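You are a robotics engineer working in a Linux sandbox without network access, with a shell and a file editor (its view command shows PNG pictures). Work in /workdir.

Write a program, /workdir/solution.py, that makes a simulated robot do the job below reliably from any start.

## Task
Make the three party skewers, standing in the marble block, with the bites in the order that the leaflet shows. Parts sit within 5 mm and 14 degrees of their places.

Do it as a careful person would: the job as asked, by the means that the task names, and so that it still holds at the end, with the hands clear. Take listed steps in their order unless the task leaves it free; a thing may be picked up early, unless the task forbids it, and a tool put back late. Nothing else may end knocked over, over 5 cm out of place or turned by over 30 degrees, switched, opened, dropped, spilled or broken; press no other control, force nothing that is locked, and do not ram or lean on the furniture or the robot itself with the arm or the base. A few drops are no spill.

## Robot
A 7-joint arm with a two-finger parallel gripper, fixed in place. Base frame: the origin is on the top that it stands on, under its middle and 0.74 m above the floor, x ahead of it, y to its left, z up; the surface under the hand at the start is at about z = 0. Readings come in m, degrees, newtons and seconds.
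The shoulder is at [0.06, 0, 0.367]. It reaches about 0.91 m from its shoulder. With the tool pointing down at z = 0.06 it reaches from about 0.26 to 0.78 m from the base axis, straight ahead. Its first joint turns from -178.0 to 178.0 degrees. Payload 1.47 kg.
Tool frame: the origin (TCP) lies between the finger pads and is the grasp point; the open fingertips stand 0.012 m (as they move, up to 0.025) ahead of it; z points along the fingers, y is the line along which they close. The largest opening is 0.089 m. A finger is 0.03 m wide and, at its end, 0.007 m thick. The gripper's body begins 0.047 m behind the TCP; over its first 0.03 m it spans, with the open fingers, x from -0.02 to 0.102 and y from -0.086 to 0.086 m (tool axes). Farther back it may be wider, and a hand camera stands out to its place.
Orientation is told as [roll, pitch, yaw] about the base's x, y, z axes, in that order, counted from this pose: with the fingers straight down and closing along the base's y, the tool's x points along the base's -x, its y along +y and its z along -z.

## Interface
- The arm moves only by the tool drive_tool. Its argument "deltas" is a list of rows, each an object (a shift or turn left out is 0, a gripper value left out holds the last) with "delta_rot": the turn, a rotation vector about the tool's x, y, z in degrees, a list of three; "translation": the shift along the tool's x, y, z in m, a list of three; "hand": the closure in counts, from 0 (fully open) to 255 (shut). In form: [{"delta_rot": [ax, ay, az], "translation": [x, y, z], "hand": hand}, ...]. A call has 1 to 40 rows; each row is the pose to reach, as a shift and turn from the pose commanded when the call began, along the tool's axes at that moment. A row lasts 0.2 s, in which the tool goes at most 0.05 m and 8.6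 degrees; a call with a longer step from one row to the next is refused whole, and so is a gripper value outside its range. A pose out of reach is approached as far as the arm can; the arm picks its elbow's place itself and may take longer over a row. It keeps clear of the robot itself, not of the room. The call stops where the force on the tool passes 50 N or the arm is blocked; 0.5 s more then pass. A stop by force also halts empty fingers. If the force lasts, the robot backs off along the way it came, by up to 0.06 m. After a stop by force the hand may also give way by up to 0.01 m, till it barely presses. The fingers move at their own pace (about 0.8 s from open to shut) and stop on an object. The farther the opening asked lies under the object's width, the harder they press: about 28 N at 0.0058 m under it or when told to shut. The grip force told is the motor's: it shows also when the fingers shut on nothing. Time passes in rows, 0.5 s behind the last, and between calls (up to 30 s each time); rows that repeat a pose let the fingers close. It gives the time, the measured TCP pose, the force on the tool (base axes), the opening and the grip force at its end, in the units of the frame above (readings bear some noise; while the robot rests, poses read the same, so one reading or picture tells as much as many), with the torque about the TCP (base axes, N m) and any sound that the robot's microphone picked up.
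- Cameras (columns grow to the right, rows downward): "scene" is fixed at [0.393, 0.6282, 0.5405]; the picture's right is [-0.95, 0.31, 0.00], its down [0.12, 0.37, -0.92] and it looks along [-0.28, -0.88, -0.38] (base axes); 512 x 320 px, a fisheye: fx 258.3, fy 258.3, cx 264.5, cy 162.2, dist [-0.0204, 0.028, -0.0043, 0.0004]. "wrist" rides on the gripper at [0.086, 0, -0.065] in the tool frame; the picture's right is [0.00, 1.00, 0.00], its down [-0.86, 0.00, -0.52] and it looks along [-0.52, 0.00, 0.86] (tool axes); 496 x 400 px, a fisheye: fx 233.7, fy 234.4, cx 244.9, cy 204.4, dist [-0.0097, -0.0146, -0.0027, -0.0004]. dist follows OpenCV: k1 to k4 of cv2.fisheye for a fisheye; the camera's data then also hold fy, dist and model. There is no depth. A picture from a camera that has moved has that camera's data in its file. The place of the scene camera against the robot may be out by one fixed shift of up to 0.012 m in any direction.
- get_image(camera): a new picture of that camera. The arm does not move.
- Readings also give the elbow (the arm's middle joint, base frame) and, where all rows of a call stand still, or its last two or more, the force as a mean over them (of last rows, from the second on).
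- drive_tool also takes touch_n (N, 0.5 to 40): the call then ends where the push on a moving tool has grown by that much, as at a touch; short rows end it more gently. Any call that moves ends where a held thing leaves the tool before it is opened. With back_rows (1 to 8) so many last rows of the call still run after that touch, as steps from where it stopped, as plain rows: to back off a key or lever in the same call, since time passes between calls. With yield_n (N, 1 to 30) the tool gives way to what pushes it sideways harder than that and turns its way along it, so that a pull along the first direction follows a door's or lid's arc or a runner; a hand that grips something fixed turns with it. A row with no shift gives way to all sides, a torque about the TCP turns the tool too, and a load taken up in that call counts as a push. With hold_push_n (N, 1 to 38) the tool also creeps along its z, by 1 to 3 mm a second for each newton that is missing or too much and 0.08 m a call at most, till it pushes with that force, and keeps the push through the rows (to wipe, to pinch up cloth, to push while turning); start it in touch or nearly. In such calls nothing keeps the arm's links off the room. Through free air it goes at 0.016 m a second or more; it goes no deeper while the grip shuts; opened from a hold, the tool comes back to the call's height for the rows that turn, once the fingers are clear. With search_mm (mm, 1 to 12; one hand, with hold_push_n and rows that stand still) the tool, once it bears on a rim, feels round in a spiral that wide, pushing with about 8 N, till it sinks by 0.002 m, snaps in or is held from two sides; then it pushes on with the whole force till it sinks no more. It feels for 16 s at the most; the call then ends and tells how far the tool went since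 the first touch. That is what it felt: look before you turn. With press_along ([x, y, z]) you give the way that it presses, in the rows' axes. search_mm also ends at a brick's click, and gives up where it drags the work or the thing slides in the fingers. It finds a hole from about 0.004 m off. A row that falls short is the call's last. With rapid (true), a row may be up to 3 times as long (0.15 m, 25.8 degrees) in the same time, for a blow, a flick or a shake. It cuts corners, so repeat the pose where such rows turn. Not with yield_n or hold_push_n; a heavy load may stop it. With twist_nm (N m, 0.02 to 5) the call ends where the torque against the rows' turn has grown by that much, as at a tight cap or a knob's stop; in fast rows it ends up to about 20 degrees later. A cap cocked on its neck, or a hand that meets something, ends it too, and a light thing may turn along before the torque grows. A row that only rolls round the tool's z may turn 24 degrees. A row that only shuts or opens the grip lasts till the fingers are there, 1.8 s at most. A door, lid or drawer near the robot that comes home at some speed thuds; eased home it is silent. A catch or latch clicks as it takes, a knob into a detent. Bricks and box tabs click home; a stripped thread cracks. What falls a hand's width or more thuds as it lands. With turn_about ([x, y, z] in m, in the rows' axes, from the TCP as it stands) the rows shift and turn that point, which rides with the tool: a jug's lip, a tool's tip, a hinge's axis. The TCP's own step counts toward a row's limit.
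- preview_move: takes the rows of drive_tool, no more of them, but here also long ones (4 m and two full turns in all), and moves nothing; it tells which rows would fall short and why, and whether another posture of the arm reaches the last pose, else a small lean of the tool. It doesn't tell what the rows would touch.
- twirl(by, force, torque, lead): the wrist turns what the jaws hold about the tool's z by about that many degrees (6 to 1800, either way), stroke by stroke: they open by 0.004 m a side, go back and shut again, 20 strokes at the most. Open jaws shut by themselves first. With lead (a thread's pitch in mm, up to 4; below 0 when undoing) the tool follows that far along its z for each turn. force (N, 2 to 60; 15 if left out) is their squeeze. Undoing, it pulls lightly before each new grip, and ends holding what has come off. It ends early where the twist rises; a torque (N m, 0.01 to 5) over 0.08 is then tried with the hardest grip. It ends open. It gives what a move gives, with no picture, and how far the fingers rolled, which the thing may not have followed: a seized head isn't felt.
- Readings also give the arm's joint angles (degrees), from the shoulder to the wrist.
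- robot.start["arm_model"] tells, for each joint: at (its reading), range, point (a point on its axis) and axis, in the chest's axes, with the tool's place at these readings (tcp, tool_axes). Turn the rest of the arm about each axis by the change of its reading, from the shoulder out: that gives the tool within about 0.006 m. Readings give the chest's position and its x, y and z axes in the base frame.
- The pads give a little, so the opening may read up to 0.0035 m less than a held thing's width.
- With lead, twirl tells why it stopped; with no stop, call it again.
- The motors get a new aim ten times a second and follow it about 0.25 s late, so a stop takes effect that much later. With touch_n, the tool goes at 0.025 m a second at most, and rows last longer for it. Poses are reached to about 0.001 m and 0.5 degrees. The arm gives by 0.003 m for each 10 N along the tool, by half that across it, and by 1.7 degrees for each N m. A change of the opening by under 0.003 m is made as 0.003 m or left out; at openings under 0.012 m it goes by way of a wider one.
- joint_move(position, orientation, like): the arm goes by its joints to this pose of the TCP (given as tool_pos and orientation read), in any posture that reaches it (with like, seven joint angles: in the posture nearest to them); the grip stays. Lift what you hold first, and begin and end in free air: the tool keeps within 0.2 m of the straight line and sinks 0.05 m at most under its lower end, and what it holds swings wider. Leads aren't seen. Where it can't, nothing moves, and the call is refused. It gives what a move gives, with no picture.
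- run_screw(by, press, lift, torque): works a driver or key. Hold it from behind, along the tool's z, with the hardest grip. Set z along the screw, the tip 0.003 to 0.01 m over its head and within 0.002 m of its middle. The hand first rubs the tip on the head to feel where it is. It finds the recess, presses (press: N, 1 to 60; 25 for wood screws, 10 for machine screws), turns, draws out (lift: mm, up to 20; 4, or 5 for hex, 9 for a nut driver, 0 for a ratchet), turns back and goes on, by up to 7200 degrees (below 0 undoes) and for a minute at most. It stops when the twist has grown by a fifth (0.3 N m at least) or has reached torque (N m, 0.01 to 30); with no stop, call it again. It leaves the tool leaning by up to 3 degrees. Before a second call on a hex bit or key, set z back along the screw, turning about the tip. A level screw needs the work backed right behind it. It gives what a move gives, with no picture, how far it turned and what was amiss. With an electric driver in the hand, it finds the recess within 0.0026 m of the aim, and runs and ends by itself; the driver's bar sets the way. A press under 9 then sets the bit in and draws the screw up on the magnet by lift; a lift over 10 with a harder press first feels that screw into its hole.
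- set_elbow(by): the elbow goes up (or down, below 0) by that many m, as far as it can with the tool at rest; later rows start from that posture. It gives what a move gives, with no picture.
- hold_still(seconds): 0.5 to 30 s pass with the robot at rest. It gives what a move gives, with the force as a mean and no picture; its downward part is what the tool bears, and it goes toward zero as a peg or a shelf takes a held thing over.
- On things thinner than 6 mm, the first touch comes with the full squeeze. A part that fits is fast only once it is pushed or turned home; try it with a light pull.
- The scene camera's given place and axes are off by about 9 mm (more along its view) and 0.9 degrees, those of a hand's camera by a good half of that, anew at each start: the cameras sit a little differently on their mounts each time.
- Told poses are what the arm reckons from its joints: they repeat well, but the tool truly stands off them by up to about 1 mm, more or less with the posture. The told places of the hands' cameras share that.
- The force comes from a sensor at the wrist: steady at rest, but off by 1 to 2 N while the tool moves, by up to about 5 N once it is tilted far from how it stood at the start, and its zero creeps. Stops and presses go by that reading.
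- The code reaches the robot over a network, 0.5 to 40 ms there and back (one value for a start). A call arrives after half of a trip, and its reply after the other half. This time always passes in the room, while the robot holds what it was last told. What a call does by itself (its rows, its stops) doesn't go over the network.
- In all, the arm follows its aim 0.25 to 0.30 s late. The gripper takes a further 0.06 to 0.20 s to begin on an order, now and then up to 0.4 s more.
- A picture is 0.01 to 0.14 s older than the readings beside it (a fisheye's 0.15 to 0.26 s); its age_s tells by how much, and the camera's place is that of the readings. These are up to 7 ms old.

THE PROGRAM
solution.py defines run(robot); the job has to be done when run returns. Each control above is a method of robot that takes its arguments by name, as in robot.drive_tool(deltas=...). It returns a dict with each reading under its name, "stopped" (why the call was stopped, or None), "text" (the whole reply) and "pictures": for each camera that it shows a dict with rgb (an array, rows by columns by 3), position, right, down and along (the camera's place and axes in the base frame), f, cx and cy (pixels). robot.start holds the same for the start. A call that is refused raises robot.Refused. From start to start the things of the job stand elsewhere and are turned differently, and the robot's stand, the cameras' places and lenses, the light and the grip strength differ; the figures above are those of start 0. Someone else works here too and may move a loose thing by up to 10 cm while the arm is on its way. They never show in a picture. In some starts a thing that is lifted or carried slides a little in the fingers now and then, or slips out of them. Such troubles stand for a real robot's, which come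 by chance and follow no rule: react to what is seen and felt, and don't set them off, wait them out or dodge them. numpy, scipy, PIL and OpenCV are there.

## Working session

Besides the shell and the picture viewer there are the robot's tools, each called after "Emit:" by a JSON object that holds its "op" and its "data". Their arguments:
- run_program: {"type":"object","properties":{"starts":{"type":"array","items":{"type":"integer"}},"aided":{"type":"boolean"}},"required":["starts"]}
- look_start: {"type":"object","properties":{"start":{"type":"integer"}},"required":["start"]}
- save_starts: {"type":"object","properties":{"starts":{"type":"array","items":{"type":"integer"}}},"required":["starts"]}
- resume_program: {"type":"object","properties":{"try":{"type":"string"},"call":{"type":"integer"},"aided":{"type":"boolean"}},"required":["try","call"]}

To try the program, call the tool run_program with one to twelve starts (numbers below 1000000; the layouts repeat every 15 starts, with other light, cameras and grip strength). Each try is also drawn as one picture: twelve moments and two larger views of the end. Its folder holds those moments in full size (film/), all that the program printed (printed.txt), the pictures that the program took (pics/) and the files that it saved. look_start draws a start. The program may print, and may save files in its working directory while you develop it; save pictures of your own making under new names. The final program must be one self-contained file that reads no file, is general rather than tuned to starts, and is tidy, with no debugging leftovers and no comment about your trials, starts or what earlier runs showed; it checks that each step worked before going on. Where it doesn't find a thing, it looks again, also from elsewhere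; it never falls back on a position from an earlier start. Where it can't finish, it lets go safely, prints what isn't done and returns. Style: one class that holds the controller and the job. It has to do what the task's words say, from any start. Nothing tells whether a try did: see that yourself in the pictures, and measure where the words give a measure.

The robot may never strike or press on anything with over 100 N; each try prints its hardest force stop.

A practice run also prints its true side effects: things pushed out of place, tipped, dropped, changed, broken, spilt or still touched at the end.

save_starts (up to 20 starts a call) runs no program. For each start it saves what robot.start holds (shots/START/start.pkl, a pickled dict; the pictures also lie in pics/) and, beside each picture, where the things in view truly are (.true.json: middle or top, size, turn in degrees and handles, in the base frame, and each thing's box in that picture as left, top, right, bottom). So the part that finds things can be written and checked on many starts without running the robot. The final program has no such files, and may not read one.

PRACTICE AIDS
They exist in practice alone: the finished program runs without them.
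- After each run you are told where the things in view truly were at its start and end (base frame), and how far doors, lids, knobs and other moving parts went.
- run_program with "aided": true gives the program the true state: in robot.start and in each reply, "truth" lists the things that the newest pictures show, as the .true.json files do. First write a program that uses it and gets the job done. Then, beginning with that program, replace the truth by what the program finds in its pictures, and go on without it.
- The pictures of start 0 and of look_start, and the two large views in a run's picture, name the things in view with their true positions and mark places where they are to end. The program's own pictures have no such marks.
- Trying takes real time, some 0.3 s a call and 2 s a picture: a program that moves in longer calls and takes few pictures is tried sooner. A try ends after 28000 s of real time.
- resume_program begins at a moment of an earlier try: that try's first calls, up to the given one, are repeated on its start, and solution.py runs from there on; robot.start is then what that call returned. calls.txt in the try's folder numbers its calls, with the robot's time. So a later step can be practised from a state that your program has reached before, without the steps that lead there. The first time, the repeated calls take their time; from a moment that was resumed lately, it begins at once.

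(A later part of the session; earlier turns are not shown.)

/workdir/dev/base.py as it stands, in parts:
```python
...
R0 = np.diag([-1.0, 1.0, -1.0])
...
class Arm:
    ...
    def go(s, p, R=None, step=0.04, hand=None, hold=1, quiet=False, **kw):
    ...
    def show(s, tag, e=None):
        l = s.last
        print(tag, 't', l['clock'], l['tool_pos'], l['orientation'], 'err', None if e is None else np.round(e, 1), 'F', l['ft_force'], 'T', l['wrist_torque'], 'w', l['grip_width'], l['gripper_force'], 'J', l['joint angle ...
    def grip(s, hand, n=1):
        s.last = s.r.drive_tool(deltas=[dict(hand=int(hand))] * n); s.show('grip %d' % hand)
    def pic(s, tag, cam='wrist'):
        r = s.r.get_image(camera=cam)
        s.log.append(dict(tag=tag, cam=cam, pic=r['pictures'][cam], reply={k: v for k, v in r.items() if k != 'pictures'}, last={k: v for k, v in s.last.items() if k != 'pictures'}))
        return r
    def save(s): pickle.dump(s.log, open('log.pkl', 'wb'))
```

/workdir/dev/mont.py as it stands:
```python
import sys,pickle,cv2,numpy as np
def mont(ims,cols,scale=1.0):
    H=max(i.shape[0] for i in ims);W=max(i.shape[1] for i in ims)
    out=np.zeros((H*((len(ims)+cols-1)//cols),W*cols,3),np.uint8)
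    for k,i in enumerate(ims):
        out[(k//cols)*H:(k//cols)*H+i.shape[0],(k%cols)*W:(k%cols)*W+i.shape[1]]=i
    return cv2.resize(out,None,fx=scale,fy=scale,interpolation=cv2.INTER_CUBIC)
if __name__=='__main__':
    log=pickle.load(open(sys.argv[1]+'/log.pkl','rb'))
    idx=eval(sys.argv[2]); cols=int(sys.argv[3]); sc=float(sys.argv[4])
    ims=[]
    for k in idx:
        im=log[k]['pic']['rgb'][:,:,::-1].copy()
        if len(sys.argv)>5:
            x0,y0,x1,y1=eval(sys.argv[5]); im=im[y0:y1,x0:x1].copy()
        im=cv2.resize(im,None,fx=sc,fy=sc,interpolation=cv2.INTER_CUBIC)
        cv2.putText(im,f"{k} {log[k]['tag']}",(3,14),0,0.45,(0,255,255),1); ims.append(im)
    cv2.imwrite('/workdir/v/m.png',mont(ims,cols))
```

View /workdir/v/a.png

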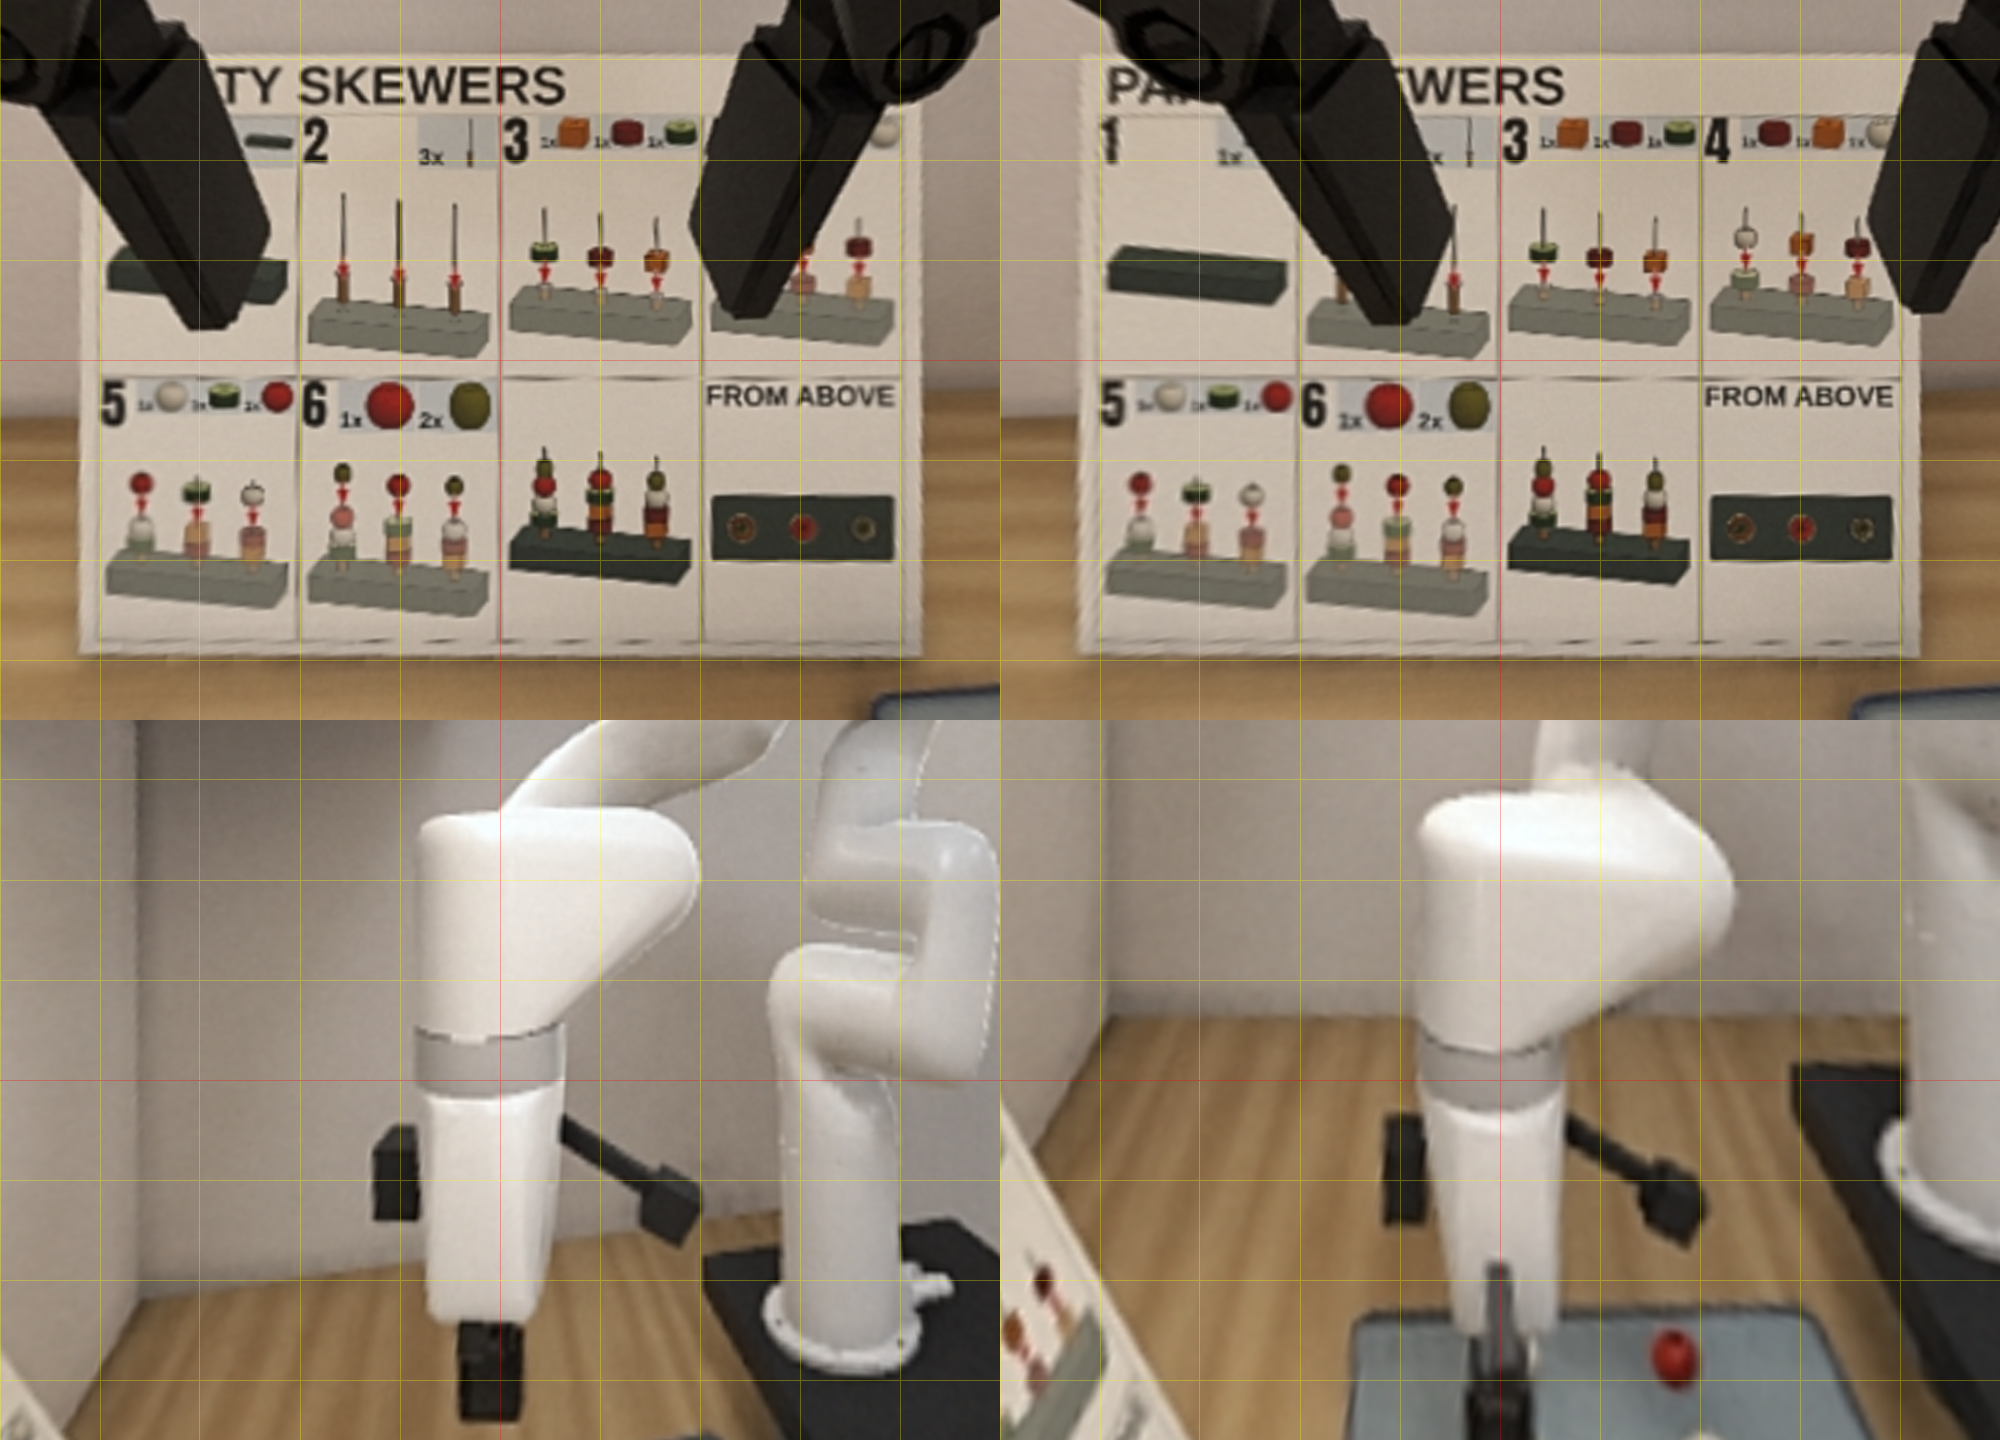

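```bash
cd /workdir && cat > dev/kin.py <<'EOF'
UP = np.array([0.0, 0.0, 1.0])
def turn(axis, angle):
    return Rot.from_rotvec(np.multiply.outer(np.radians(angle), axis)).as_matrix()
def attitude(heading, tilt):
    return turn(UP, np.asarray(heading) + 180.0) @ R0 @ turn([0, 1.0, 0], tilt)
class Kin:
    def __init__(s, start):
        m = start['arm_model']; chest = np.array(start['chest position'])
        s.axes = np.array(m['axis']); s.axes /= np.linalg.norm(s.axes, axis=1)[:, None]
        s.points = np.array(m['point']) + chest; s.at = np.array(m['at']); s.range = np.array(m['range'])
        s.tcp = np.array(m['tcp']) + chest; s.tool = Rot.from_matrix(np.array(m['tool_axes']).T).as_matrix()
    def fk(s, q):
        n = len(q); R = np.tile(np.eye(3), (n, 1, 1)); t = np.zeros((n, 3)); P = []; A = []
        for j in range(7):
            P.append(R @ s.points[j] + t); A.append(R @ s.axes[j])
            R = R @ turn(s.axes[j], q[:, j] - s.at[j]); t = P[-1] - R @ s.points[j]
        return R @ s.tcp + t, R @ s.tool, np.stack(P, 1), np.stack(A, 1)
    def ik(s, p, R, q=None, it=40):
        n = len(p)
        if q is None:
            w = p - 0.247 * R[:, :, 2]; b = np.degrees(np.arctan2(w[:, 1], w[:, 0] - 0.06))
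            h = np.degrees(np.arctan2(-R[:, 0, 1], R[:, 1, 1])) + 180
            q = np.tile([0, 20.0, 0, 120, 0, 50, 0], (n, 1)); q[:, 0] = b; q[:, 6] = (b - h + 180) % 360 - 180
        q = np.array(q, float)
        for k in range(it):
            tp, tR, P, A = s.fk(q)
            e = np.c_[p - tp, 0.2 * Rot.from_matrix(R @ tR.transpose(0, 2, 1)).as_rotvec()]
            J = np.concatenate([np.cross(A, tp[:, None] - P), 0.2 * A], 2).transpose(0, 2, 1)
            Ji = J.transpose(0, 2, 1) @ np.linalg.inv(J @ J.transpose(0, 2, 1) + 2e-5 * np.eye(6))
            z = np.zeros((n, 7)); z[:, 2] = -0.3 * np.radians(q[:, 2]) * (k < it - 8)
            dq = z + (Ji @ (e - (J @ z[..., None])[..., 0])[..., None])[..., 0]
            dq *= np.minimum(1, 0.3 / (abs(dq).max(1) + 1e-9))[:, None]
            q = np.clip(q + np.degrees(dq), s.range[:, 0], s.range[:, 1])
        return q, np.linalg.norm(e, axis=1)
def orient(R): return Rot.from_matrix(R @ R0).as_euler('xyz', degrees=True).tolist()
def cnt(w): return int(round(255 * (1 - w / 0.0887)))
EOF
cat > dev/e4.py <<'EOF'
def run(robot):
    a = Arm(robot); K = Kin(robot.start if 'arm_model' in robot.start else pickle.load(open('/workdir/shots/0/start.pkl', 'rb')))
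    def jm(p, R):
        q, e = K.ik(np.array([p]), R[None]); t = a.last['clock']
        a.last = robot.joint_move(position=list(map(float, p)), orientation=orient(R), like=q[0].tolist()); print('like', np.round(q[0], 1), e, 'dt', a.last['clock'] - t); a.show('jm', (a.p - p) * 1000)
    def down(d, step=0.004, **kw):
        n = int(np.ceil(abs(d) / step))
        a.last = robot.drive_tool(deltas=[dict(translation=(a.R.T @ (-UP * d * k / n)).tolist()) for k in range(1, n + 1)], **kw); a.show('down %.3f' % d)
    def truth(r, name, near):
        return min((t for t in r['truth'] if t['name'].startswith(name)), key=lambda t: np.linalg.norm(np.array(t['centre'][:2]) - near[:2]), default=None)
    pick = np.array([0.2718, 0.2888, 0]); top = 0.049
    for name, c, w, h, phi, th, sq, off, phi2 in (('cheddar', [0.306, 0.614], .023, .02, 92, 30, .0012, 0, -11), ('salami', [0.223, 0.546], .03, .016, 60, 0, .003, .002, -11), ('mozz', [0.341, 0.017], .028, .022, 0, 0, .006, .003, -11), ('queen', [0.34, 0.083], .021, .021, 0, 0, .02, .004, -11)):
        c = np.array(c + [0.004 + h / 2]) + [0.0007, 0, -0.0007]; R = attitude(phi, th); s, co = np.sin(np.radians(th)), np.cos(np.radians(th))
        cx = -0.007 * th / 30; g = np.array([cx, 0, 0.025 - (h / 2 - 0.002 - (cx + 0.015) * s) / co])
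        a.go(a.p * [1, 1, 0] + UP * 0.22)
        jm(c - R @ g + UP * 0.17, R)
        a.go(c - R @ g + UP * 0.03, R, hand=cnt(w + 0.016)); a.pic('pre')
        a.go(c - R @ g, R, step=0.01, touch_n=4)
        a.grip(cnt(w - sq)); a.pic('grip'); g = a.R.T @ (c - a.p); g[1] = 0; print('g', g)
        a.go(a.p + UP * 0.17, R, step=0.03)
        R = attitude(phi2, th); tgt = pick + UP * (0.148 + 0.015 + h / 2) + [off, 0, 0]
        jm(tgt - R @ g + UP * 0.02, R); a.go(tgt - R @ g, R); r = a.pic('over'); print('believed', a.p + a.R @ g, truth(r, name, tgt), truth(r, 'party pick', tgt))
        down(0.035, touch_n=3); r = a.pic('in'); print('believed', a.p + a.R @ g, truth(r, name, tgt), truth(r, 'party pick', tgt))
        if not a.last['stopped']: down((a.p + a.R @ g)[2] - h / 2 - top + 0.003, touch_n=3)
        r = a.pic('down'); print('believed', a.p + a.R @ g, truth(r, name, tgt), truth(r, 'party pick', tgt))
        a.grip(cnt(w + 0.014)); print(a.last['text'][-300:])
        a.go(a.p * [1, 1, 0] + UP * 0.19, R, step=0.02); r = a.pic('done'); t = truth(r, name, tgt); print(t, truth(r, 'party pick', tgt)); top += h
    a.save()
EOF
cat dev/base.py dev/kin.py dev/e4.py > solution.py; head -22 runs/006_start0/calls.txt | tail -6
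```

```text
17 39.5 s drive_tool
18 41.5 s drive_tool
19 41.6 s get_image
20 42.5 s drive_tool
21 45.8 s drive_tool
22 46.8 s drive_tool
```

Emit:
{"op": "resume_program", "data": {"try": "runs/006_start0", "call": 19, "aided": true}}

```text
start 0: the program ran to its end; ended at 122 s after 70 calls; force stops 0; side effects: bite olive0 broken; picture: runs/007_start0/film.png
truly, at the start (base frame, m): marble block middle [0.284, 0.358, 0.016], turned -101.0 degrees; party pick middle [0.389, 0.677, 0.074], turned -88.0 degrees; cucumber chunk middle [0.221, 0.612, 0.012], turned -88.0 degrees; mozzarella pearl middle [0.25, 0.082, 0.015], turned -89.0 degrees; pierced tomato middle [0.251, 0.016, 0.016], turned -89.0 degrees; queen olive middle [0.249, 0.148, 0.015], turned -89.0 degrees; party pick middle [0.391, 0.617, 0.074], turned -88.0 degrees; salami chunk middle [0.223, 0.546, 0.012], turned -88.0 degrees; cheddar cube middle [0.219, 0.677, 0.014], turned -88.0 degrees; cucumber chunk middle [0.308, 0.548, 0.012], turned -88.0 degrees; pierced tomato middle [0.339, 0.149, 0.016], turned -89.0 degrees; party pick middle [0.393, 0.557, 0.074], turned -88.0 degrees; cheddar cube middle [0.306, 0.614, 0.014], turned -88.0 degrees; salami chunk middle [0.304, 0.68, 0.012], turned -88.0 degrees; mozzarella pearl middle [0.341, 0.017, 0.015], turned -89.0 degrees; queen olive middle [0.34, 0.083, 0.015], turned -89.0 degrees
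truly, at the end (base frame, m): marble block middle [0.284, 0.358, 0.016], turned -101.0 degrees; party pick middle [0.39, 0.677, 0.074], turned -88.0 degrees; cucumber chunk middle [0.221, 0.611, 0.012], turned -88.0 degrees; mozzarella pearl middle [0.25, 0.082, 0.015], turned -89.0 degrees; pierced tomato middle [0.251, 0.016, 0.016], turned -89.0 degrees; queen olive middle [0.249, 0.148, 0.015], turned -89.0 degrees; party pick middle [0.391, 0.617, 0.074], turned -88.0 degrees; salami chunk middle [0.271, 0.289, 0.076], turned -162.0 degrees; cheddar cube middle [0.219, 0.677, 0.014], turned -88.0 degrees; cucumber chunk middle [0.308, 0.548, 0.012], turned -88.0 degrees; pierced tomato middle [0.339, 0.149, 0.016], turned -89.0 degrees; party pick middle [0.271, 0.289, 0.078], turned -91.0 degrees; cheddar cube middle [0.271, 0.289, 0.058], turned 167.0 degrees; salami chunk middle [0.304, 0.68, 0.012], turned -88.0 degrees; queen olive middle [0.352, 0.406, 0.007], turned 143.0 degrees; bite tray middle [0.295, 0.082, 0.006], turned -89.0 degrees
.0] w 0.0116 28.1 J [50.7, -9.9, 2.4, 149.0, 1.0, 40.7, 63.3] None []
go t 117.9 [0.2764, 0.2887, 0.1897] [0.4, 0.3, 169.0] err [ 0.2 -0.   0.1] F [0.5, 0.4, 0.0] T [-0.07, 0.07, 0.0] w 0.0116 27.8 J [50.3, -6.7, 3.1, 149.8, -0.1, 37.1, 64.4] None []
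believed [0.27604106 0.28865529 0.17360088] {'name': 'queen olive', 'centre': [0.276, 0.289, 0.175], 'size': [0.021, 0.021, 0.021], 'yaw': -100.0, 'tilt': 1, 'foot_top_z': [0.164, 0.185]} {'name': 'party pick', 'centre': [0.271, 0.289, 0.078], 'size': [0.018, 0.018, 0.14], 'yaw': -91.0, 'tilt': 0, 'foot_top_z': [0.008, 0.148]}
down 0.035 t 119.7 [0.2765, 0.2891, 0.1741] [0.4, 0.3, 169.0] err None F [0.4, 0.5, 0.6] T [-0.08, 0.06, 0.0] w 0.0116 27.6 J [50.1, -4.1, 3.3, 150.4, -0.3, 33.9, 64.6] stopped in row 6: the force on the tool changed by as much as was asked; the commanded pose now lies on the row's line, as far along as the tool got []
believed [0.27614106 0.28905529 0.15800088] {'name': 'queen olive', 'centre': [0.276, 0.289, 0.158], 'size': [0.021, 0.021, 0.021], 'yaw': -100.0, 'tilt': 1, 'foot_top_z': [0.148, 0.169]} {'name': 'party pick', 'centre': [0.271, 0.289, 0.078], 'size': [0.018, 0.018, 0.14], 'yaw': -91.0, 'tilt': 0, 'foot_top_z': [0.008, 0.148]}
believed [0.27614106 0.28905529 0.15800088] {'name': 'queen olive', 'centre': [0.276, 0.289, 0.158], 'size': [0.021, 0.021, 0.021], 'yaw': -100.0, 'tilt': 1, 'foot_top_z': [0.148, 0.169]} {'name': 'party pick', 'centre': [0.271, 0.289, 0.078], 'size': [0.018, 0.018, 0.14], 'yaw': -91.0, 'tilt': 0, 'foot_top_z': [0.008, 0.148]}
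grip 154 t 120.9 [0.2765, 0.2891, 0.174] [0.4, 0.3, 169.0] err None F [0.4, 0.6, -0.4] T [-0.09, 0.05, 0.0] w 0.0355 0.1 J [50.1, -4.1, 3.3, 150.4, -0.3, 33.9, 64.6] None []

grip_width: 0.0355
gripper_force: 0.1
joint angles: [50.1, -4.1, 3.3, 150.4, -0.3, 33.9, 64.6]
elbow: [0.0779, 0.0262, 0.6631]
joints allow a turn about the tool's z of: [110.0, -240.0]
chest position: [0.0, 0.0001, 0.3671]
chest axes: [[1.0, 0.0, 0.0], [0.0, 1.0, 0.0], [0.0, 0.0, 1.0]]
heard: thud
go t 121.9 [0.2767, 0.2891, 0.1899] [-0.2, -0.1, 169.0] err [ 0.2  0.  -0.1] F [0.5, 0.0, -0.1] T [0.0, 0.07, 0.0] w 0.0355 0.1 J [50.0, -6.8, 3.1, 150.0, 1.0, 36.7, 63.3] None []
{'name': 'queen olive', 'centre': [0.352, 0.406, 0.007], 'size': [0.021, 0.021, 0.021], 'yaw': 143.0, 'tilt': 83, 'foot_top_z': [-0.007, 0.021]} {'name': 'party pick', 'centre': [0.271, 0.289, 0.078], 'size': [0.018, 0.018, 0.14], 'yaw': -91.0, 'tilt': 0, 'foot_top_z': [0.008, 0.148]}
```

```bash
cd /workdir && sed "s/None \[\]//; s/'size': \[[^]]*\], //g; s/'foot_top_z': \[[^]]*\]//g; s/'name': //g; s/ T \[[^]]*\]//; s/the force on the tool changed.*/TOUCH/" runs/007_start0/printed.txt | grep -v "^joint\|^elbow\|^chest\|^grip_\|^gripper\|^$" | cut -c1-200 | head -66; python3 dev/mont.py runs/007_start0 "[0,1,2,4,5,7,8,10,13,14,16,19]" 4 1.0
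```

```text
go t 42.5 [0.2715, 0.2891, 0.2202] [0.2, -0.1, -89.5] err [ 0.  -0.1  0.2] F [-0.1, 0.4, -0.2] w 0.0299 0.0 J [59.7, -11.8, -5.9, 148.8, -2.1, 42.9, -35.0] 
like [ 66.4  30.6   1.  105.8  36.9  19.6 -57.3] [3.96368125e-16] dt 1.7999999999999972
jm t 44.3 [0.3072, 0.6101, 0.2042] [0.0, 29.9, -87.9] err [ 0.4  0.2 -0.3] F [0.4, 0.0, -0.5] w 0.0299 0.0 J [67.8, 30.8, -0.7, 105.4, 38.2, 20.3, -58.1] 
go t 46.0 [0.3069, 0.6096, 0.0646] [0.0, 30.2, -88.3] err [ 0.1 -0.3  0.1] F [-0.2, -0.1, -0.3] w 0.0388 0.1 J [59.0, 49.6, 12.4, 100.3, 47.4, 5.2, -73.3] 
go t 48.0 [0.3062, 0.6102, 0.0345] [-0.2, 29.7, -87.8] err [-0.6  0.3  0. ] F [0.1, 0.4, -0.4] w 0.0388 0.0 J [57.9, 54.4, 14.0, 97.6, 46.7, 3.6, -74.8] 
grip 192 t 49.2 [0.3061, 0.6101, 0.0343] [-0.2, 29.7, -87.8] err None F [-0.1, 0.1, -0.3] w 0.0228 2.3 J [57.9, 54.4, 14.0, 97.6, 46.7, 3.6, -74.8] 
g [-0.00703947  0.          0.02015798]
go t 51.2 [0.3061, 0.6092, 0.2054] [0.1, 30.2, -88.0] err [ 0.  -0.9  1.1] F [0.2, 0.4, -0.3] w 0.0228 2.1 J [67.9, 30.4, -0.6, 106.0, 38.8, 19.7, -58.6] 
like [ 6.730e+01 -1.260e+01 -1.000e-01  1.543e+02 -4.700e+01  4.200e+01
  1.150e+02] [1.39252318e-16] dt 4.099999999999994
jm t 55.3 [0.268, 0.2892, 0.2136] [-0.1, 30.0, 169.1] err [ 0.1 -0.4 -0.4] F [0.0, -0.1, -0.3] w 0.0228 3.0 J [62.5, -12.7, 4.6, 154.6, -46.1, 41.2, 114.3] 
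go t 56.3 [0.2674, 0.2903, 0.1936] [0.0, 30.1, 169.1] err [-0.5  0.7 -0.4] F [0.1, -0.3, 0.0] w 0.0228 2.4 J [61.4, -9.0, 5.2, 154.6, -49.8, 38.6, 118.4] 
believed [0.27134672 0.28953998 0.17262993] {'cheddar cube', 'centre': [0.271, 0.289, 0.174], 'yaw': 169.0, 'tilt': 0, } {'party pick', 'centre': [0.271, 0.289, 0.078], 'yaw': -90.0, 'tilt': 0, }
down 0.035 t 58.7 [0.2676, 0.2901, 0.1589] [0.0, 30.1, 169.1] err None F [0.5, -0.4, -0.4] w 0.0228 2.4 J [59.7, -2.1, 5.5, 154.1, -58.2, 34.7, 127.0] 
believed [0.27154672 0.28933998 0.13792993] {'cheddar cube', 'centre': [0.271, 0.289, 0.139], 'yaw': 169.0, 'tilt': 0, } {'party pick', 'centre': [0.271, 0.289, 0.078], 'yaw': -90.0, 'tilt': 0, }
down 0.082 t 63.5 [0.2673, 0.2899, 0.0776] [0.0, 30.1, 169.2] err None F [-0.1, 0.3, 1.2] w 0.0228 2.8 J [62.9, 16.1, 0.2, 148.7, -79.1, 29.4, 149.1] 
believed [0.27124804 0.28914687 0.05662993] {'cheddar cube', 'centre': [0.271, 0.289, 0.058], 'yaw': 169.0, 'tilt': 0, } {'party pick', 'centre': [0.271, 0.289, 0.078], 'yaw': -90.0, 'tilt': 0, }
grip 149 t 64.7 [0.2674, 0.2895, 0.0773] [0.0, 30.0, 168.7] err None F [0.1, 0.2, 0.1] w 0.0367 0.0 J [62.9, 16.1, 0.3, 148.7, -78.6, 29.5, 149.1] 
, 0.05, -0.02]
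go t 66.6 [0.267, 0.2898, 0.1901] [-0.2, 30.0, 169.1] err [-0.4  0.3  0.1] F [0.3, 0.1, -0.4] w 0.0367 0.1 J [62.5, -8.5, 3.9, 154.8, -51.0, 38.0, 119.5] 
{'cheddar cube', 'centre': [0.271, 0.289, 0.058], 'yaw': 169.0, 'tilt': 0, } {'party pick', 'centre': [0.271, 0.289, 0.078], 'yaw': -90.0, 'tilt': 0, }
go t 67.6 [0.2671, 0.2898, 0.2195] [0.0, 30.1, 169.2] err [ 0.1  0.  -0.5] F [0.2, -0.3, -0.4] w 0.0367 0.1 J [63.5, -13.7, 4.0, 154.3, -45.1, 42.2, 113.2] 
like [ 73.3  27.    0.  102.3  -0.   50.7  13.3] [4.93598256e-16] dt 2.8000000000000114
jm t 70.4 [0.2231, 0.546, 0.2002] [0.0, 0.0, -120.0] err [-0.6  0.  -0.1] F [0.4, 0.0, -0.4] w 0.0367 0.0 J [73.6, 27.0, -0.2, 102.3, 0.1, 50.7, 13.4] 
go t 71.9 [0.2244, 0.5456, 0.0603] [0.0, 0.0, -120.0] err [ 0.7 -0.4  0. ] F [0.1, 0.2, -0.3] w 0.0461 0.0 J [72.7, 42.7, 0.6, 103.1, -0.8, 34.2, 13.8] 
go t 73.9 [0.2241, 0.5466, 0.0303] [0.0, 0.0, -120.0] err [0.4 0.6 0. ] F [0.6, 0.4, -0.1] w 0.0461 0.1 J [72.7, 46.9, 0.6, 101.6, -1.0, 31.5, 14.0] 
grip 177 t 75.1 [0.224, 0.5466, 0.0304] [0.0, 0.0, -120.0] err None F [0.4, 0.3, 0.2] w 0.0292 5.5 J [72.7, 46.9, 0.6, 101.6, -1.0, 31.5, 14.0] 
g [-0.00066962  0.          0.0191    ]
go t 77.1 [0.2236, 0.5458, 0.2004] [0.0, 0.0, -120.0] err [-0.4 -0.8 -0. ] F [0.5, 0.2, 0.4] w 0.0292 5.5 J [73.2, 27.0, 0.2, 102.4, -0.2, 50.7, 13.5] 
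like [ 53.4 -10.1  -0.  149.1  -0.   40.9  64.4] [2.81308905e-16] dt 1.7000000000000028
jm t 78.8 [0.2747, 0.2882, 0.2104] [-0.1, 0.2, 168.9] err [ 0.2 -0.5  0.3] F [0.4, 0.1, -0.2] w 0.0292 5.8 J [52.0, -10.2, 1.4, 149.2, 0.2, 40.8, 64.4] 
go t 79.8 [0.274, 0.2886, 0.1902] [0.2, -0.2, 169.0] err [-0.5 -0.1  0.1] F [-0.1, 0.3, -0.2] w 0.0292 5.5 J [51.9, -7.0, 1.5, 150.0, 0.5, 37.2, 64.0] 
believed [0.27326452 0.28867504 0.17110257] {'salami chunk', 'centre': [0.273, 0.289, 0.172], 'yaw': -159.0, 'tilt': 0, } {'party pick', 'centre': [0.271, 0.289, 0.078], 'yaw': -90.0, 'tilt': 0, }
down 0.035 t 82.2 [0.2743, 0.2892, 0.1553] [0.2, -0.2, 169.0] err None F [0.6, 0.4, 0.3] w 0.0292 5.6 J [51.6, -1.0, 1.9, 151.2, 0.2, 30.1, 64.2] 
believed [0.27356452 0.28927504 0.13620257] {'salami chunk', 'centre': [0.273, 0.289, 0.137], 'yaw': -159.0, 'tilt': 0, } {'party pick', 'centre': [0.272, 0.289, 0.078], 'yaw': -90.0, 'tilt': 0, }
down 0.062 t 85.9 [0.274, 0.2892, 0.1015] [0.3, -0.2, 169.0] err None F [0.0, -0.3, 1.0] w 0.0292 5.8 J [51.3, 9.6, 2.0, 151.4, -0.7, 19.4, 64.9] stopped in row 16: TOUCH
believed [0.27325816 0.28924232 0.08240272] {'salami chunk', 'centre': [0.273, 0.289, 0.083], 'yaw': -159.0, 'tilt': 1, } {'party pick', 'centre': [0.272, 0.289, 0.078], 'yaw': -91.0, 'tilt': 1, }
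grip 129 t 86.9 [0.274, 0.2891, 0.1015] [0.3, -0.2, 169.0] err None F [0.4, 0.0, -0.2] w 0.044 0.1 J [51.3, 9.6, 2.0, 151.4, -0.7, 19.4, 64.9] 
[0.0, 0.06, 0.01]
go t 88.7 [0.2737, 0.289, 0.1904] [-0.1, 0.0, 169.1] err [-0.3 -0.1  0.4] F [0.1, 0.0, -0.4] w 0.044 0.1 J [50.7, -7.2, 2.8, 150.2, 0.7, 36.9, 63.9] 
{'salami chunk', 'centre': [0.271, 0.289, 0.076], 'yaw': -162.0, 'tilt': 0, } {'party pick', 'centre': [0.271, 0.289, 0.078], 'yaw': -91.0, 'tilt': 0, }
go t 89.7 [0.2744, 0.289, 0.2195] [-0.1, 0.0, 169.1] err [ 0.7  0.  -0.5] F [0.2, -0.1, -0.3] w 0.044 0.1 J [50.5, -11.4, 3.0, 148.5, 0.9, 42.8, 63.6] 
like [  3.4 -25.2  -0.  164.1  -0.   41.    3.4] [1.62106198e-16] dt 1.8999999999999915
jm t 91.6 [0.3414, 0.0166, 0.2003] [0.1, 0.2, 179.8] err [-0.3 -0.4  0. ] F [0.1, 0.1, -0.5] w 0.044 0.0 J [3.2, -25.4, 0.3, 164.3, 0.1, 40.9, 3.6] 
go t 93.2 [0.3412, 0.0181, 0.06] [0.0, -0.2, -179.7] err [-0.5  1.1 -0.3] F [0.1, 0.0, -0.1] w 0.044 0.1 J [3.5, 11.2, 0.1, 165.3, -0.2, 3.7, 3.6] 
go t 95.2 [0.3417, 0.0166, 0.0307] [0.0, -0.3, 179.8] err [ 0.  -0.4  0.4] F [0.3, 0.4, 0.1] w 0.044 0.0 J [3.3, 20.1, 0.0, 163.3, -0.1, -3.1, 3.7] 
grip 192 t 96.9 [0.3417, 0.0166, 0.0308] [0.0, -0.3, 179.8] err None F [0.6, 0.3, 0.0] w 0.0257 12.0 J [3.3, 20.0, 0.0, 163.3, -0.1, -3.1, 3.7] 
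g [8.49971618e-05 0.00000000e+00 1.64997811e-02]
go t 98.9 [0.3412, 0.0161, 0.2012] [0.0, 0.2, -179.7] err [-0.5 -0.5  0.4] F [0.3, 0.2, -0.2] w 0.0257 11.8 J [3.2, -25.7, 0.1, 164.3, 0.1, 41.1, 2.9] 
like [ 53.4 -10.1  -0.  149.   -0.   41.   64.4] [3.65149936e-16] dt 2.0
jm t 100.9 [0.2744, 0.2897, 0.21] [-0.3, -0.1, 169.1] err [-0.3  0.9 -0.5] F [0.3, 0.2, -0.4] w 0.0257 12.0 J [50.8, -10.0, 2.6, 149.1, 1.1, 40.7, 63.4] 
go t 101.8 [0.2747, 0.2872, 0.1908] [0.2, -0.2, 169.1] err [-0.  -1.6  0.3] F [0.0, 0.0, 0.1] w 0.0257 11.7 J [50.4, -7.2, 2.8, 150.1, 0.7, 37.3, 63.5] 
believed [0.27471602 0.28713826 0.17430012] {'mozzarella pearl', 'centre': [0.275, 0.287, 0.175], 'yaw': -99.0, 'tilt': 0, } {'party pick', 'centre': [0.271, 0.289, 0.078], 'yaw': -91.0, 'tilt': 0, }
down 0.035 t 103.7 [0.2752, 0.2877, 0.1743] [0.2, -0.2, 169.1] err None F [0.4, -0.1, -0.1] w 0.0257 12.0 J [50.2, -4.5, 3.1, 150.7, 0.6, 34.0, 63.6] stopped in row 6: TOUCH
believed [0.27521602 0.28763826 0.15780012] {'mozzarella pearl', 'centre': [0.275, 0.288, 0.159], 'yaw': -99.0, 'tilt': 2, } {'party pick', 'centre': [0.271, 0.289, 0.078], 'yaw': -91.0, 'tilt': 0, }
believed [0.27521602 0.28763826 0.15780012] {'mozzarella pearl', 'centre': [0.275, 0.288, 0.159], 'yaw': -99.0, 'tilt': 2, } {'party pick', 'centre': [0.271, 0.289, 0.078], 'yaw': -91.0, 'tilt': 0, }
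grip 134 t 104.7 [0.2752, 0.2877, 0.1743] [0.2, -0.2, 169.1] err None F [0.4, -0.1, -0.1] w 0.0423 0.1 J [50.2, -4.4, 3.1, 150.7, 0.6, 34.0, 63.6] 
01, 0.05, 0.01]
go t 105.7 [0.2753, 0.288, 0.1905] [0.2, 0.4, 168.6] err [0.1 0.3 0.5] F [0.2, 0.4, -0.1] w 0.0423 0.1 J [50.1, -7.2, 3.4, 150.1, 0.0, 37.1, 64.8] 
{'mozzarella pearl', 'centre': [0.25, 0.082, 0.015], 'yaw': -89.0, 'tilt': 0, } {'party pick', 'centre': [0.271, 0.289, 0.078], 'yaw': -91.0, 'tilt': 0, }
go t 106.7 [0.2753, 0.2877, 0.2203] [0.2, 0.3, 168.6] err [ 0.  -0.3  0.3] F [0.5, -0.1, 0.0] w 0.0423 0.2 J [49.9, -11.5, 3.5, 148.5, 0.5, 43.1, 64.4] 
like [ 16.5 -22.6  -0.  162.2  -0.   40.4  16.5] [3.51407618e-16] dt 1.7000000000000028
jm t 108.4 [0.3407, 0.0827, 0.1997] [0.1, 0.0, -179.9] err [ 0.  -0.3 -0.6] F [0.1, -0.1, -0.4] w 0.0423 0.2 J [16.5, -22.5, -0.1, 162.2, -0.1, 40.3, 16.5] 
go t 109.9 [0.3401, 0.0831, 0.0611] [0.1, 0.0, -179.9] err [-0.6  0.1  0.8] F [0.5, 0.3, 0.0] w 0.0364 0.1 J [16.3, 11.8, 0.0, 163.5, -1.0, 4.8, 17.3] 
go t 112.0 [0.3413, 0.0834, 0.0299] [0.1, 0.0, -180.0] err [ 0.6  0.4 -0.4] F [0.1, 0.3, 0.6] w 0.0364 0.1 J [16.7, 20.9, -0.4, 161.4, -1.1, -2.2, 17.4] 
grip 252 t 113.1 [0.3411, 0.0832, 0.0299] [-0.4, 0.1, -180.0] err None F [0.4, 0.1, 0.4] w 0.0133 27.5 J [15.1, 20.9, 0.7, 161.6, -1.3, -2.7, 17.0] 
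```

View /workdir/v/m.png

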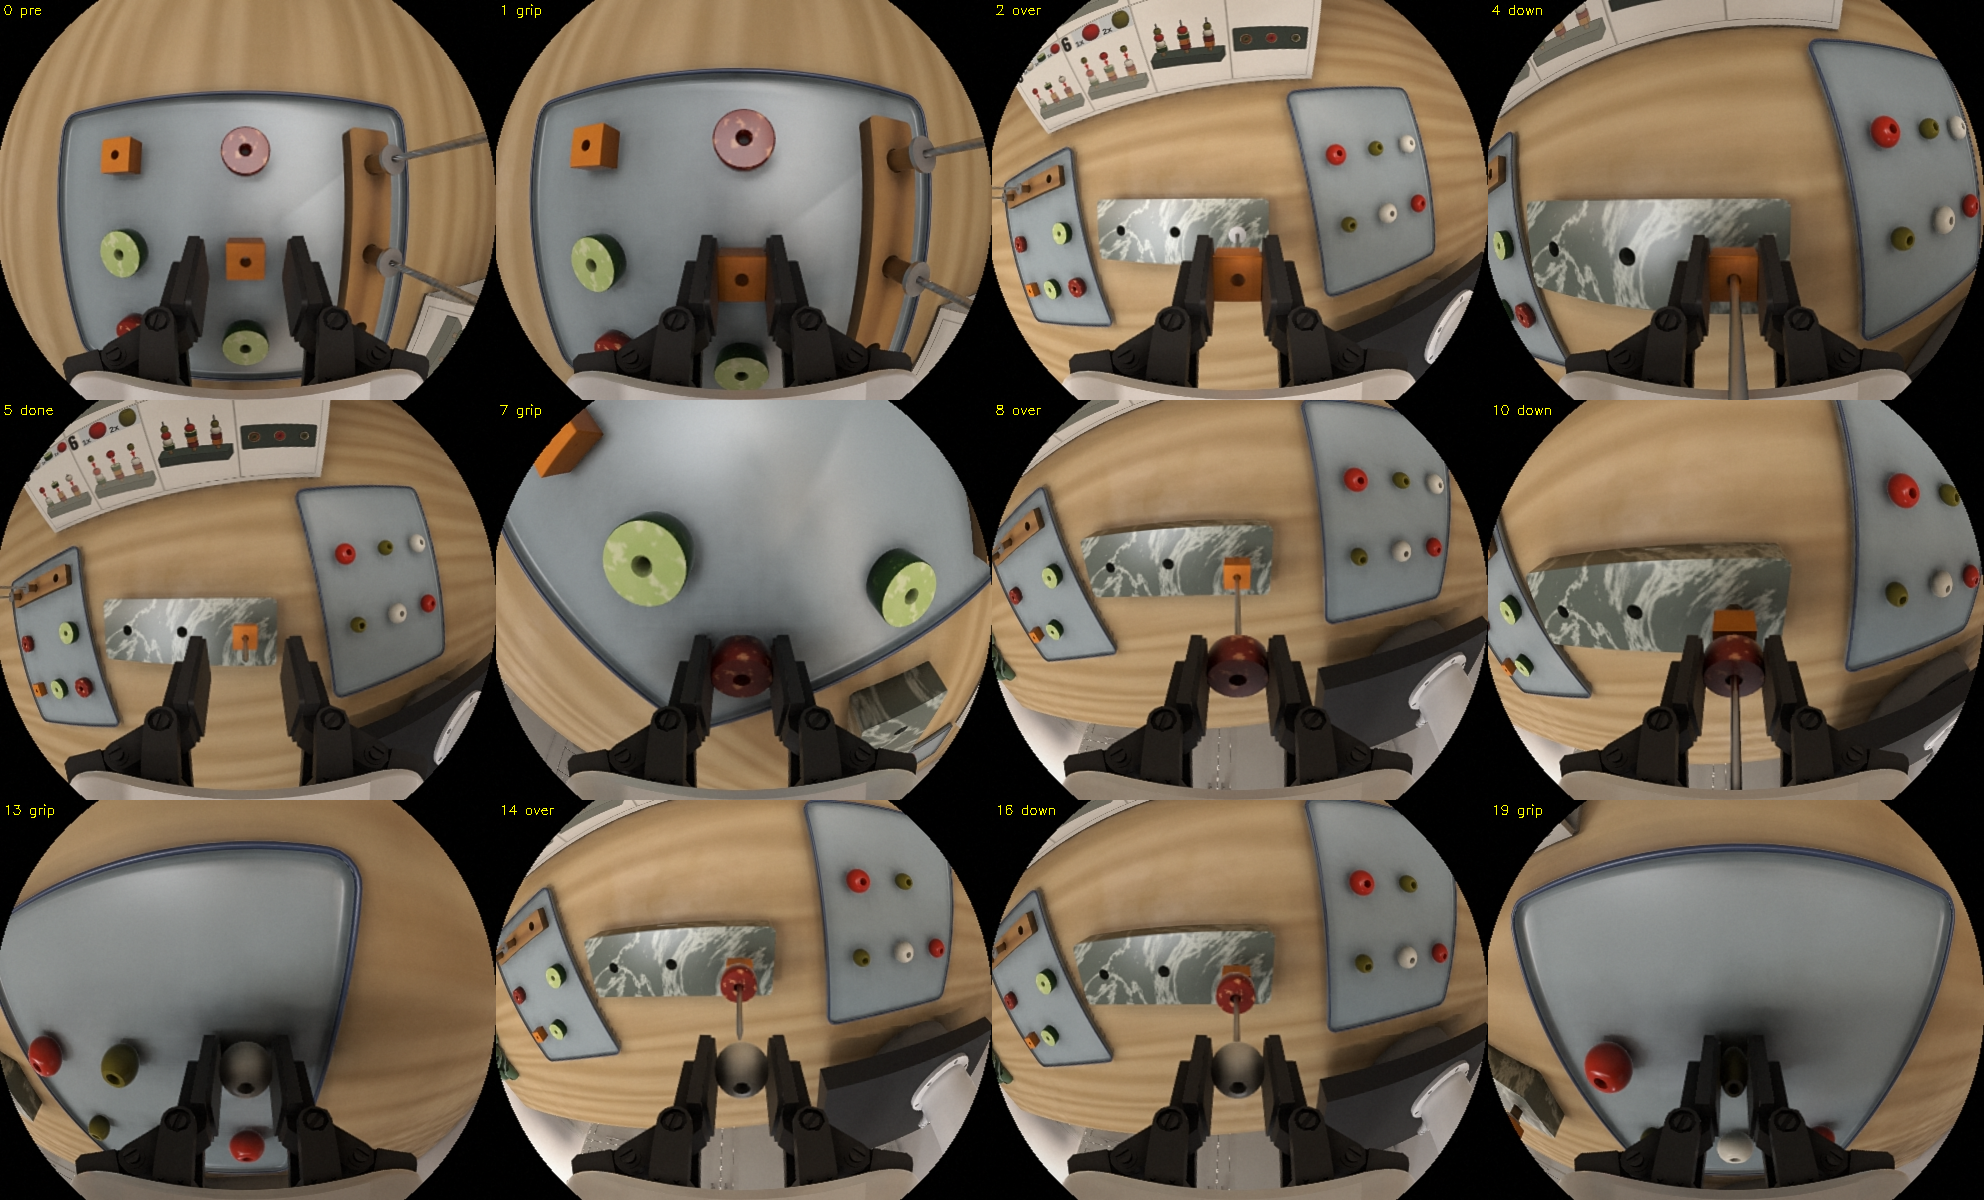

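Emit:
{"op": "save_starts", "data": {"starts": [15,16,17,18,19,20,21,22,23,24,25,26,27,28,29,30,31,32,33,34]}}

```text
shots/15: start.pkl, pics/000_scene.true.json, pics/000_wrist.true.json
shots/16: start.pkl, pics/000_scene.true.json, pics/000_wrist.true.json
shots/17: start.pkl, pics/000_scene.true.json, pics/000_wrist.true.json
shots/18: start.pkl, pics/000_scene.true.json, pics/000_wrist.true.json
shots/19: start.pkl, pics/000_scene.true.json, pics/000_wrist.true.json
shots/20: start.pkl, pics/000_scene.true.json, pics/000_wrist.true.json
shots/21: start.pkl, pics/000_scene.true.json, pics/000_wrist.true.json
shots/22: start.pkl, pics/000_scene.true.json, pics/000_wrist.true.json
shots/23: start.pkl, pics/000_scene.true.json, pics/000_wrist.true.json
shots/24: start.pkl, pics/000_scene.true.json, pics/000_wrist.true.json
shots/25: start.pkl, pics/000_scene.true.json, pics/000_wrist.true.json
shots/26: start.pkl, pics/000_scene.true.json, pics/000_wrist.true.json
shots/27: start.pkl, pics/000_scene.true.json, pics/000_wrist.true.json
shots/28: start.pkl, pics/000_scene.true.json, pics/000_wrist.true.json
shots/29: start.pkl, pics/000_scene.true.json, pics/000_wrist.true.json
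shots/30: start.pkl, pics/000_scene.true.json, pics/000_wrist.true.json
shots/31: start.pkl, pics/000_scene.true.json, pics/000_wrist.true.json
shots/32: start.pkl, pics/000_scene.true.json, pics/000_wrist.true.json
shots/33: start.pkl, pics/000_scene.true.json, pics/000_wrist.true.json
shots/34: start.pkl, pics/000_scene.true.json, pics/000_wrist.true.json
```

Emit:
{"op": "save_starts", "data": {"starts": [35,36,37,38,39,40,41,42,43,44,45,46,47,48,49,50,51,52,53,54]}}

```text
shots/35: start.pkl, pics/000_scene.true.json, pics/000_wrist.true.json
shots/36: start.pkl, pics/000_scene.true.json, pics/000_wrist.true.json
shots/37: start.pkl, pics/000_scene.true.json, pics/000_wrist.true.json
shots/38: start.pkl, pics/000_scene.true.json, pics/000_wrist.true.json
shots/39: start.pkl, pics/000_scene.true.json, pics/000_wrist.true.json
shots/40: start.pkl, pics/000_scene.true.json, pics/000_wrist.true.json
shots/41: start.pkl, pics/000_scene.true.json, pics/000_wrist.true.json
shots/42: start.pkl, pics/000_scene.true.json, pics/000_wrist.true.json
shots/43: start.pkl, pics/000_scene.true.json, pics/000_wrist.true.json
shots/44: start.pkl, pics/000_scene.true.json, pics/000_wrist.true.json
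shots/45: start.pkl, pics/000_scene.true.json, pics/000_wrist.true.json
shots/46: start.pkl, pics/000_scene.true.json, pics/000_wrist.true.json
shots/47: start.pkl, pics/000_scene.true.json, pics/000_wrist.true.json
shots/48: start.pkl, pics/000_scene.true.json, pics/000_wrist.true.json
shots/49: start.pkl, pics/000_scene.true.json, pics/000_wrist.true.json
shots/50: start.pkl, pics/000_scene.true.json, pics/000_wrist.true.json
shots/51: start.pkl, pics/000_scene.true.json, pics/000_wrist.true.json
shots/52: start.pkl, pics/000_scene.true.json, pics/000_wrist.true.json
shots/53: start.pkl, pics/000_scene.true.json, pics/000_wrist.true.json
shots/54: start.pkl, pics/000_scene.true.json, pics/000_wrist.true.json
```

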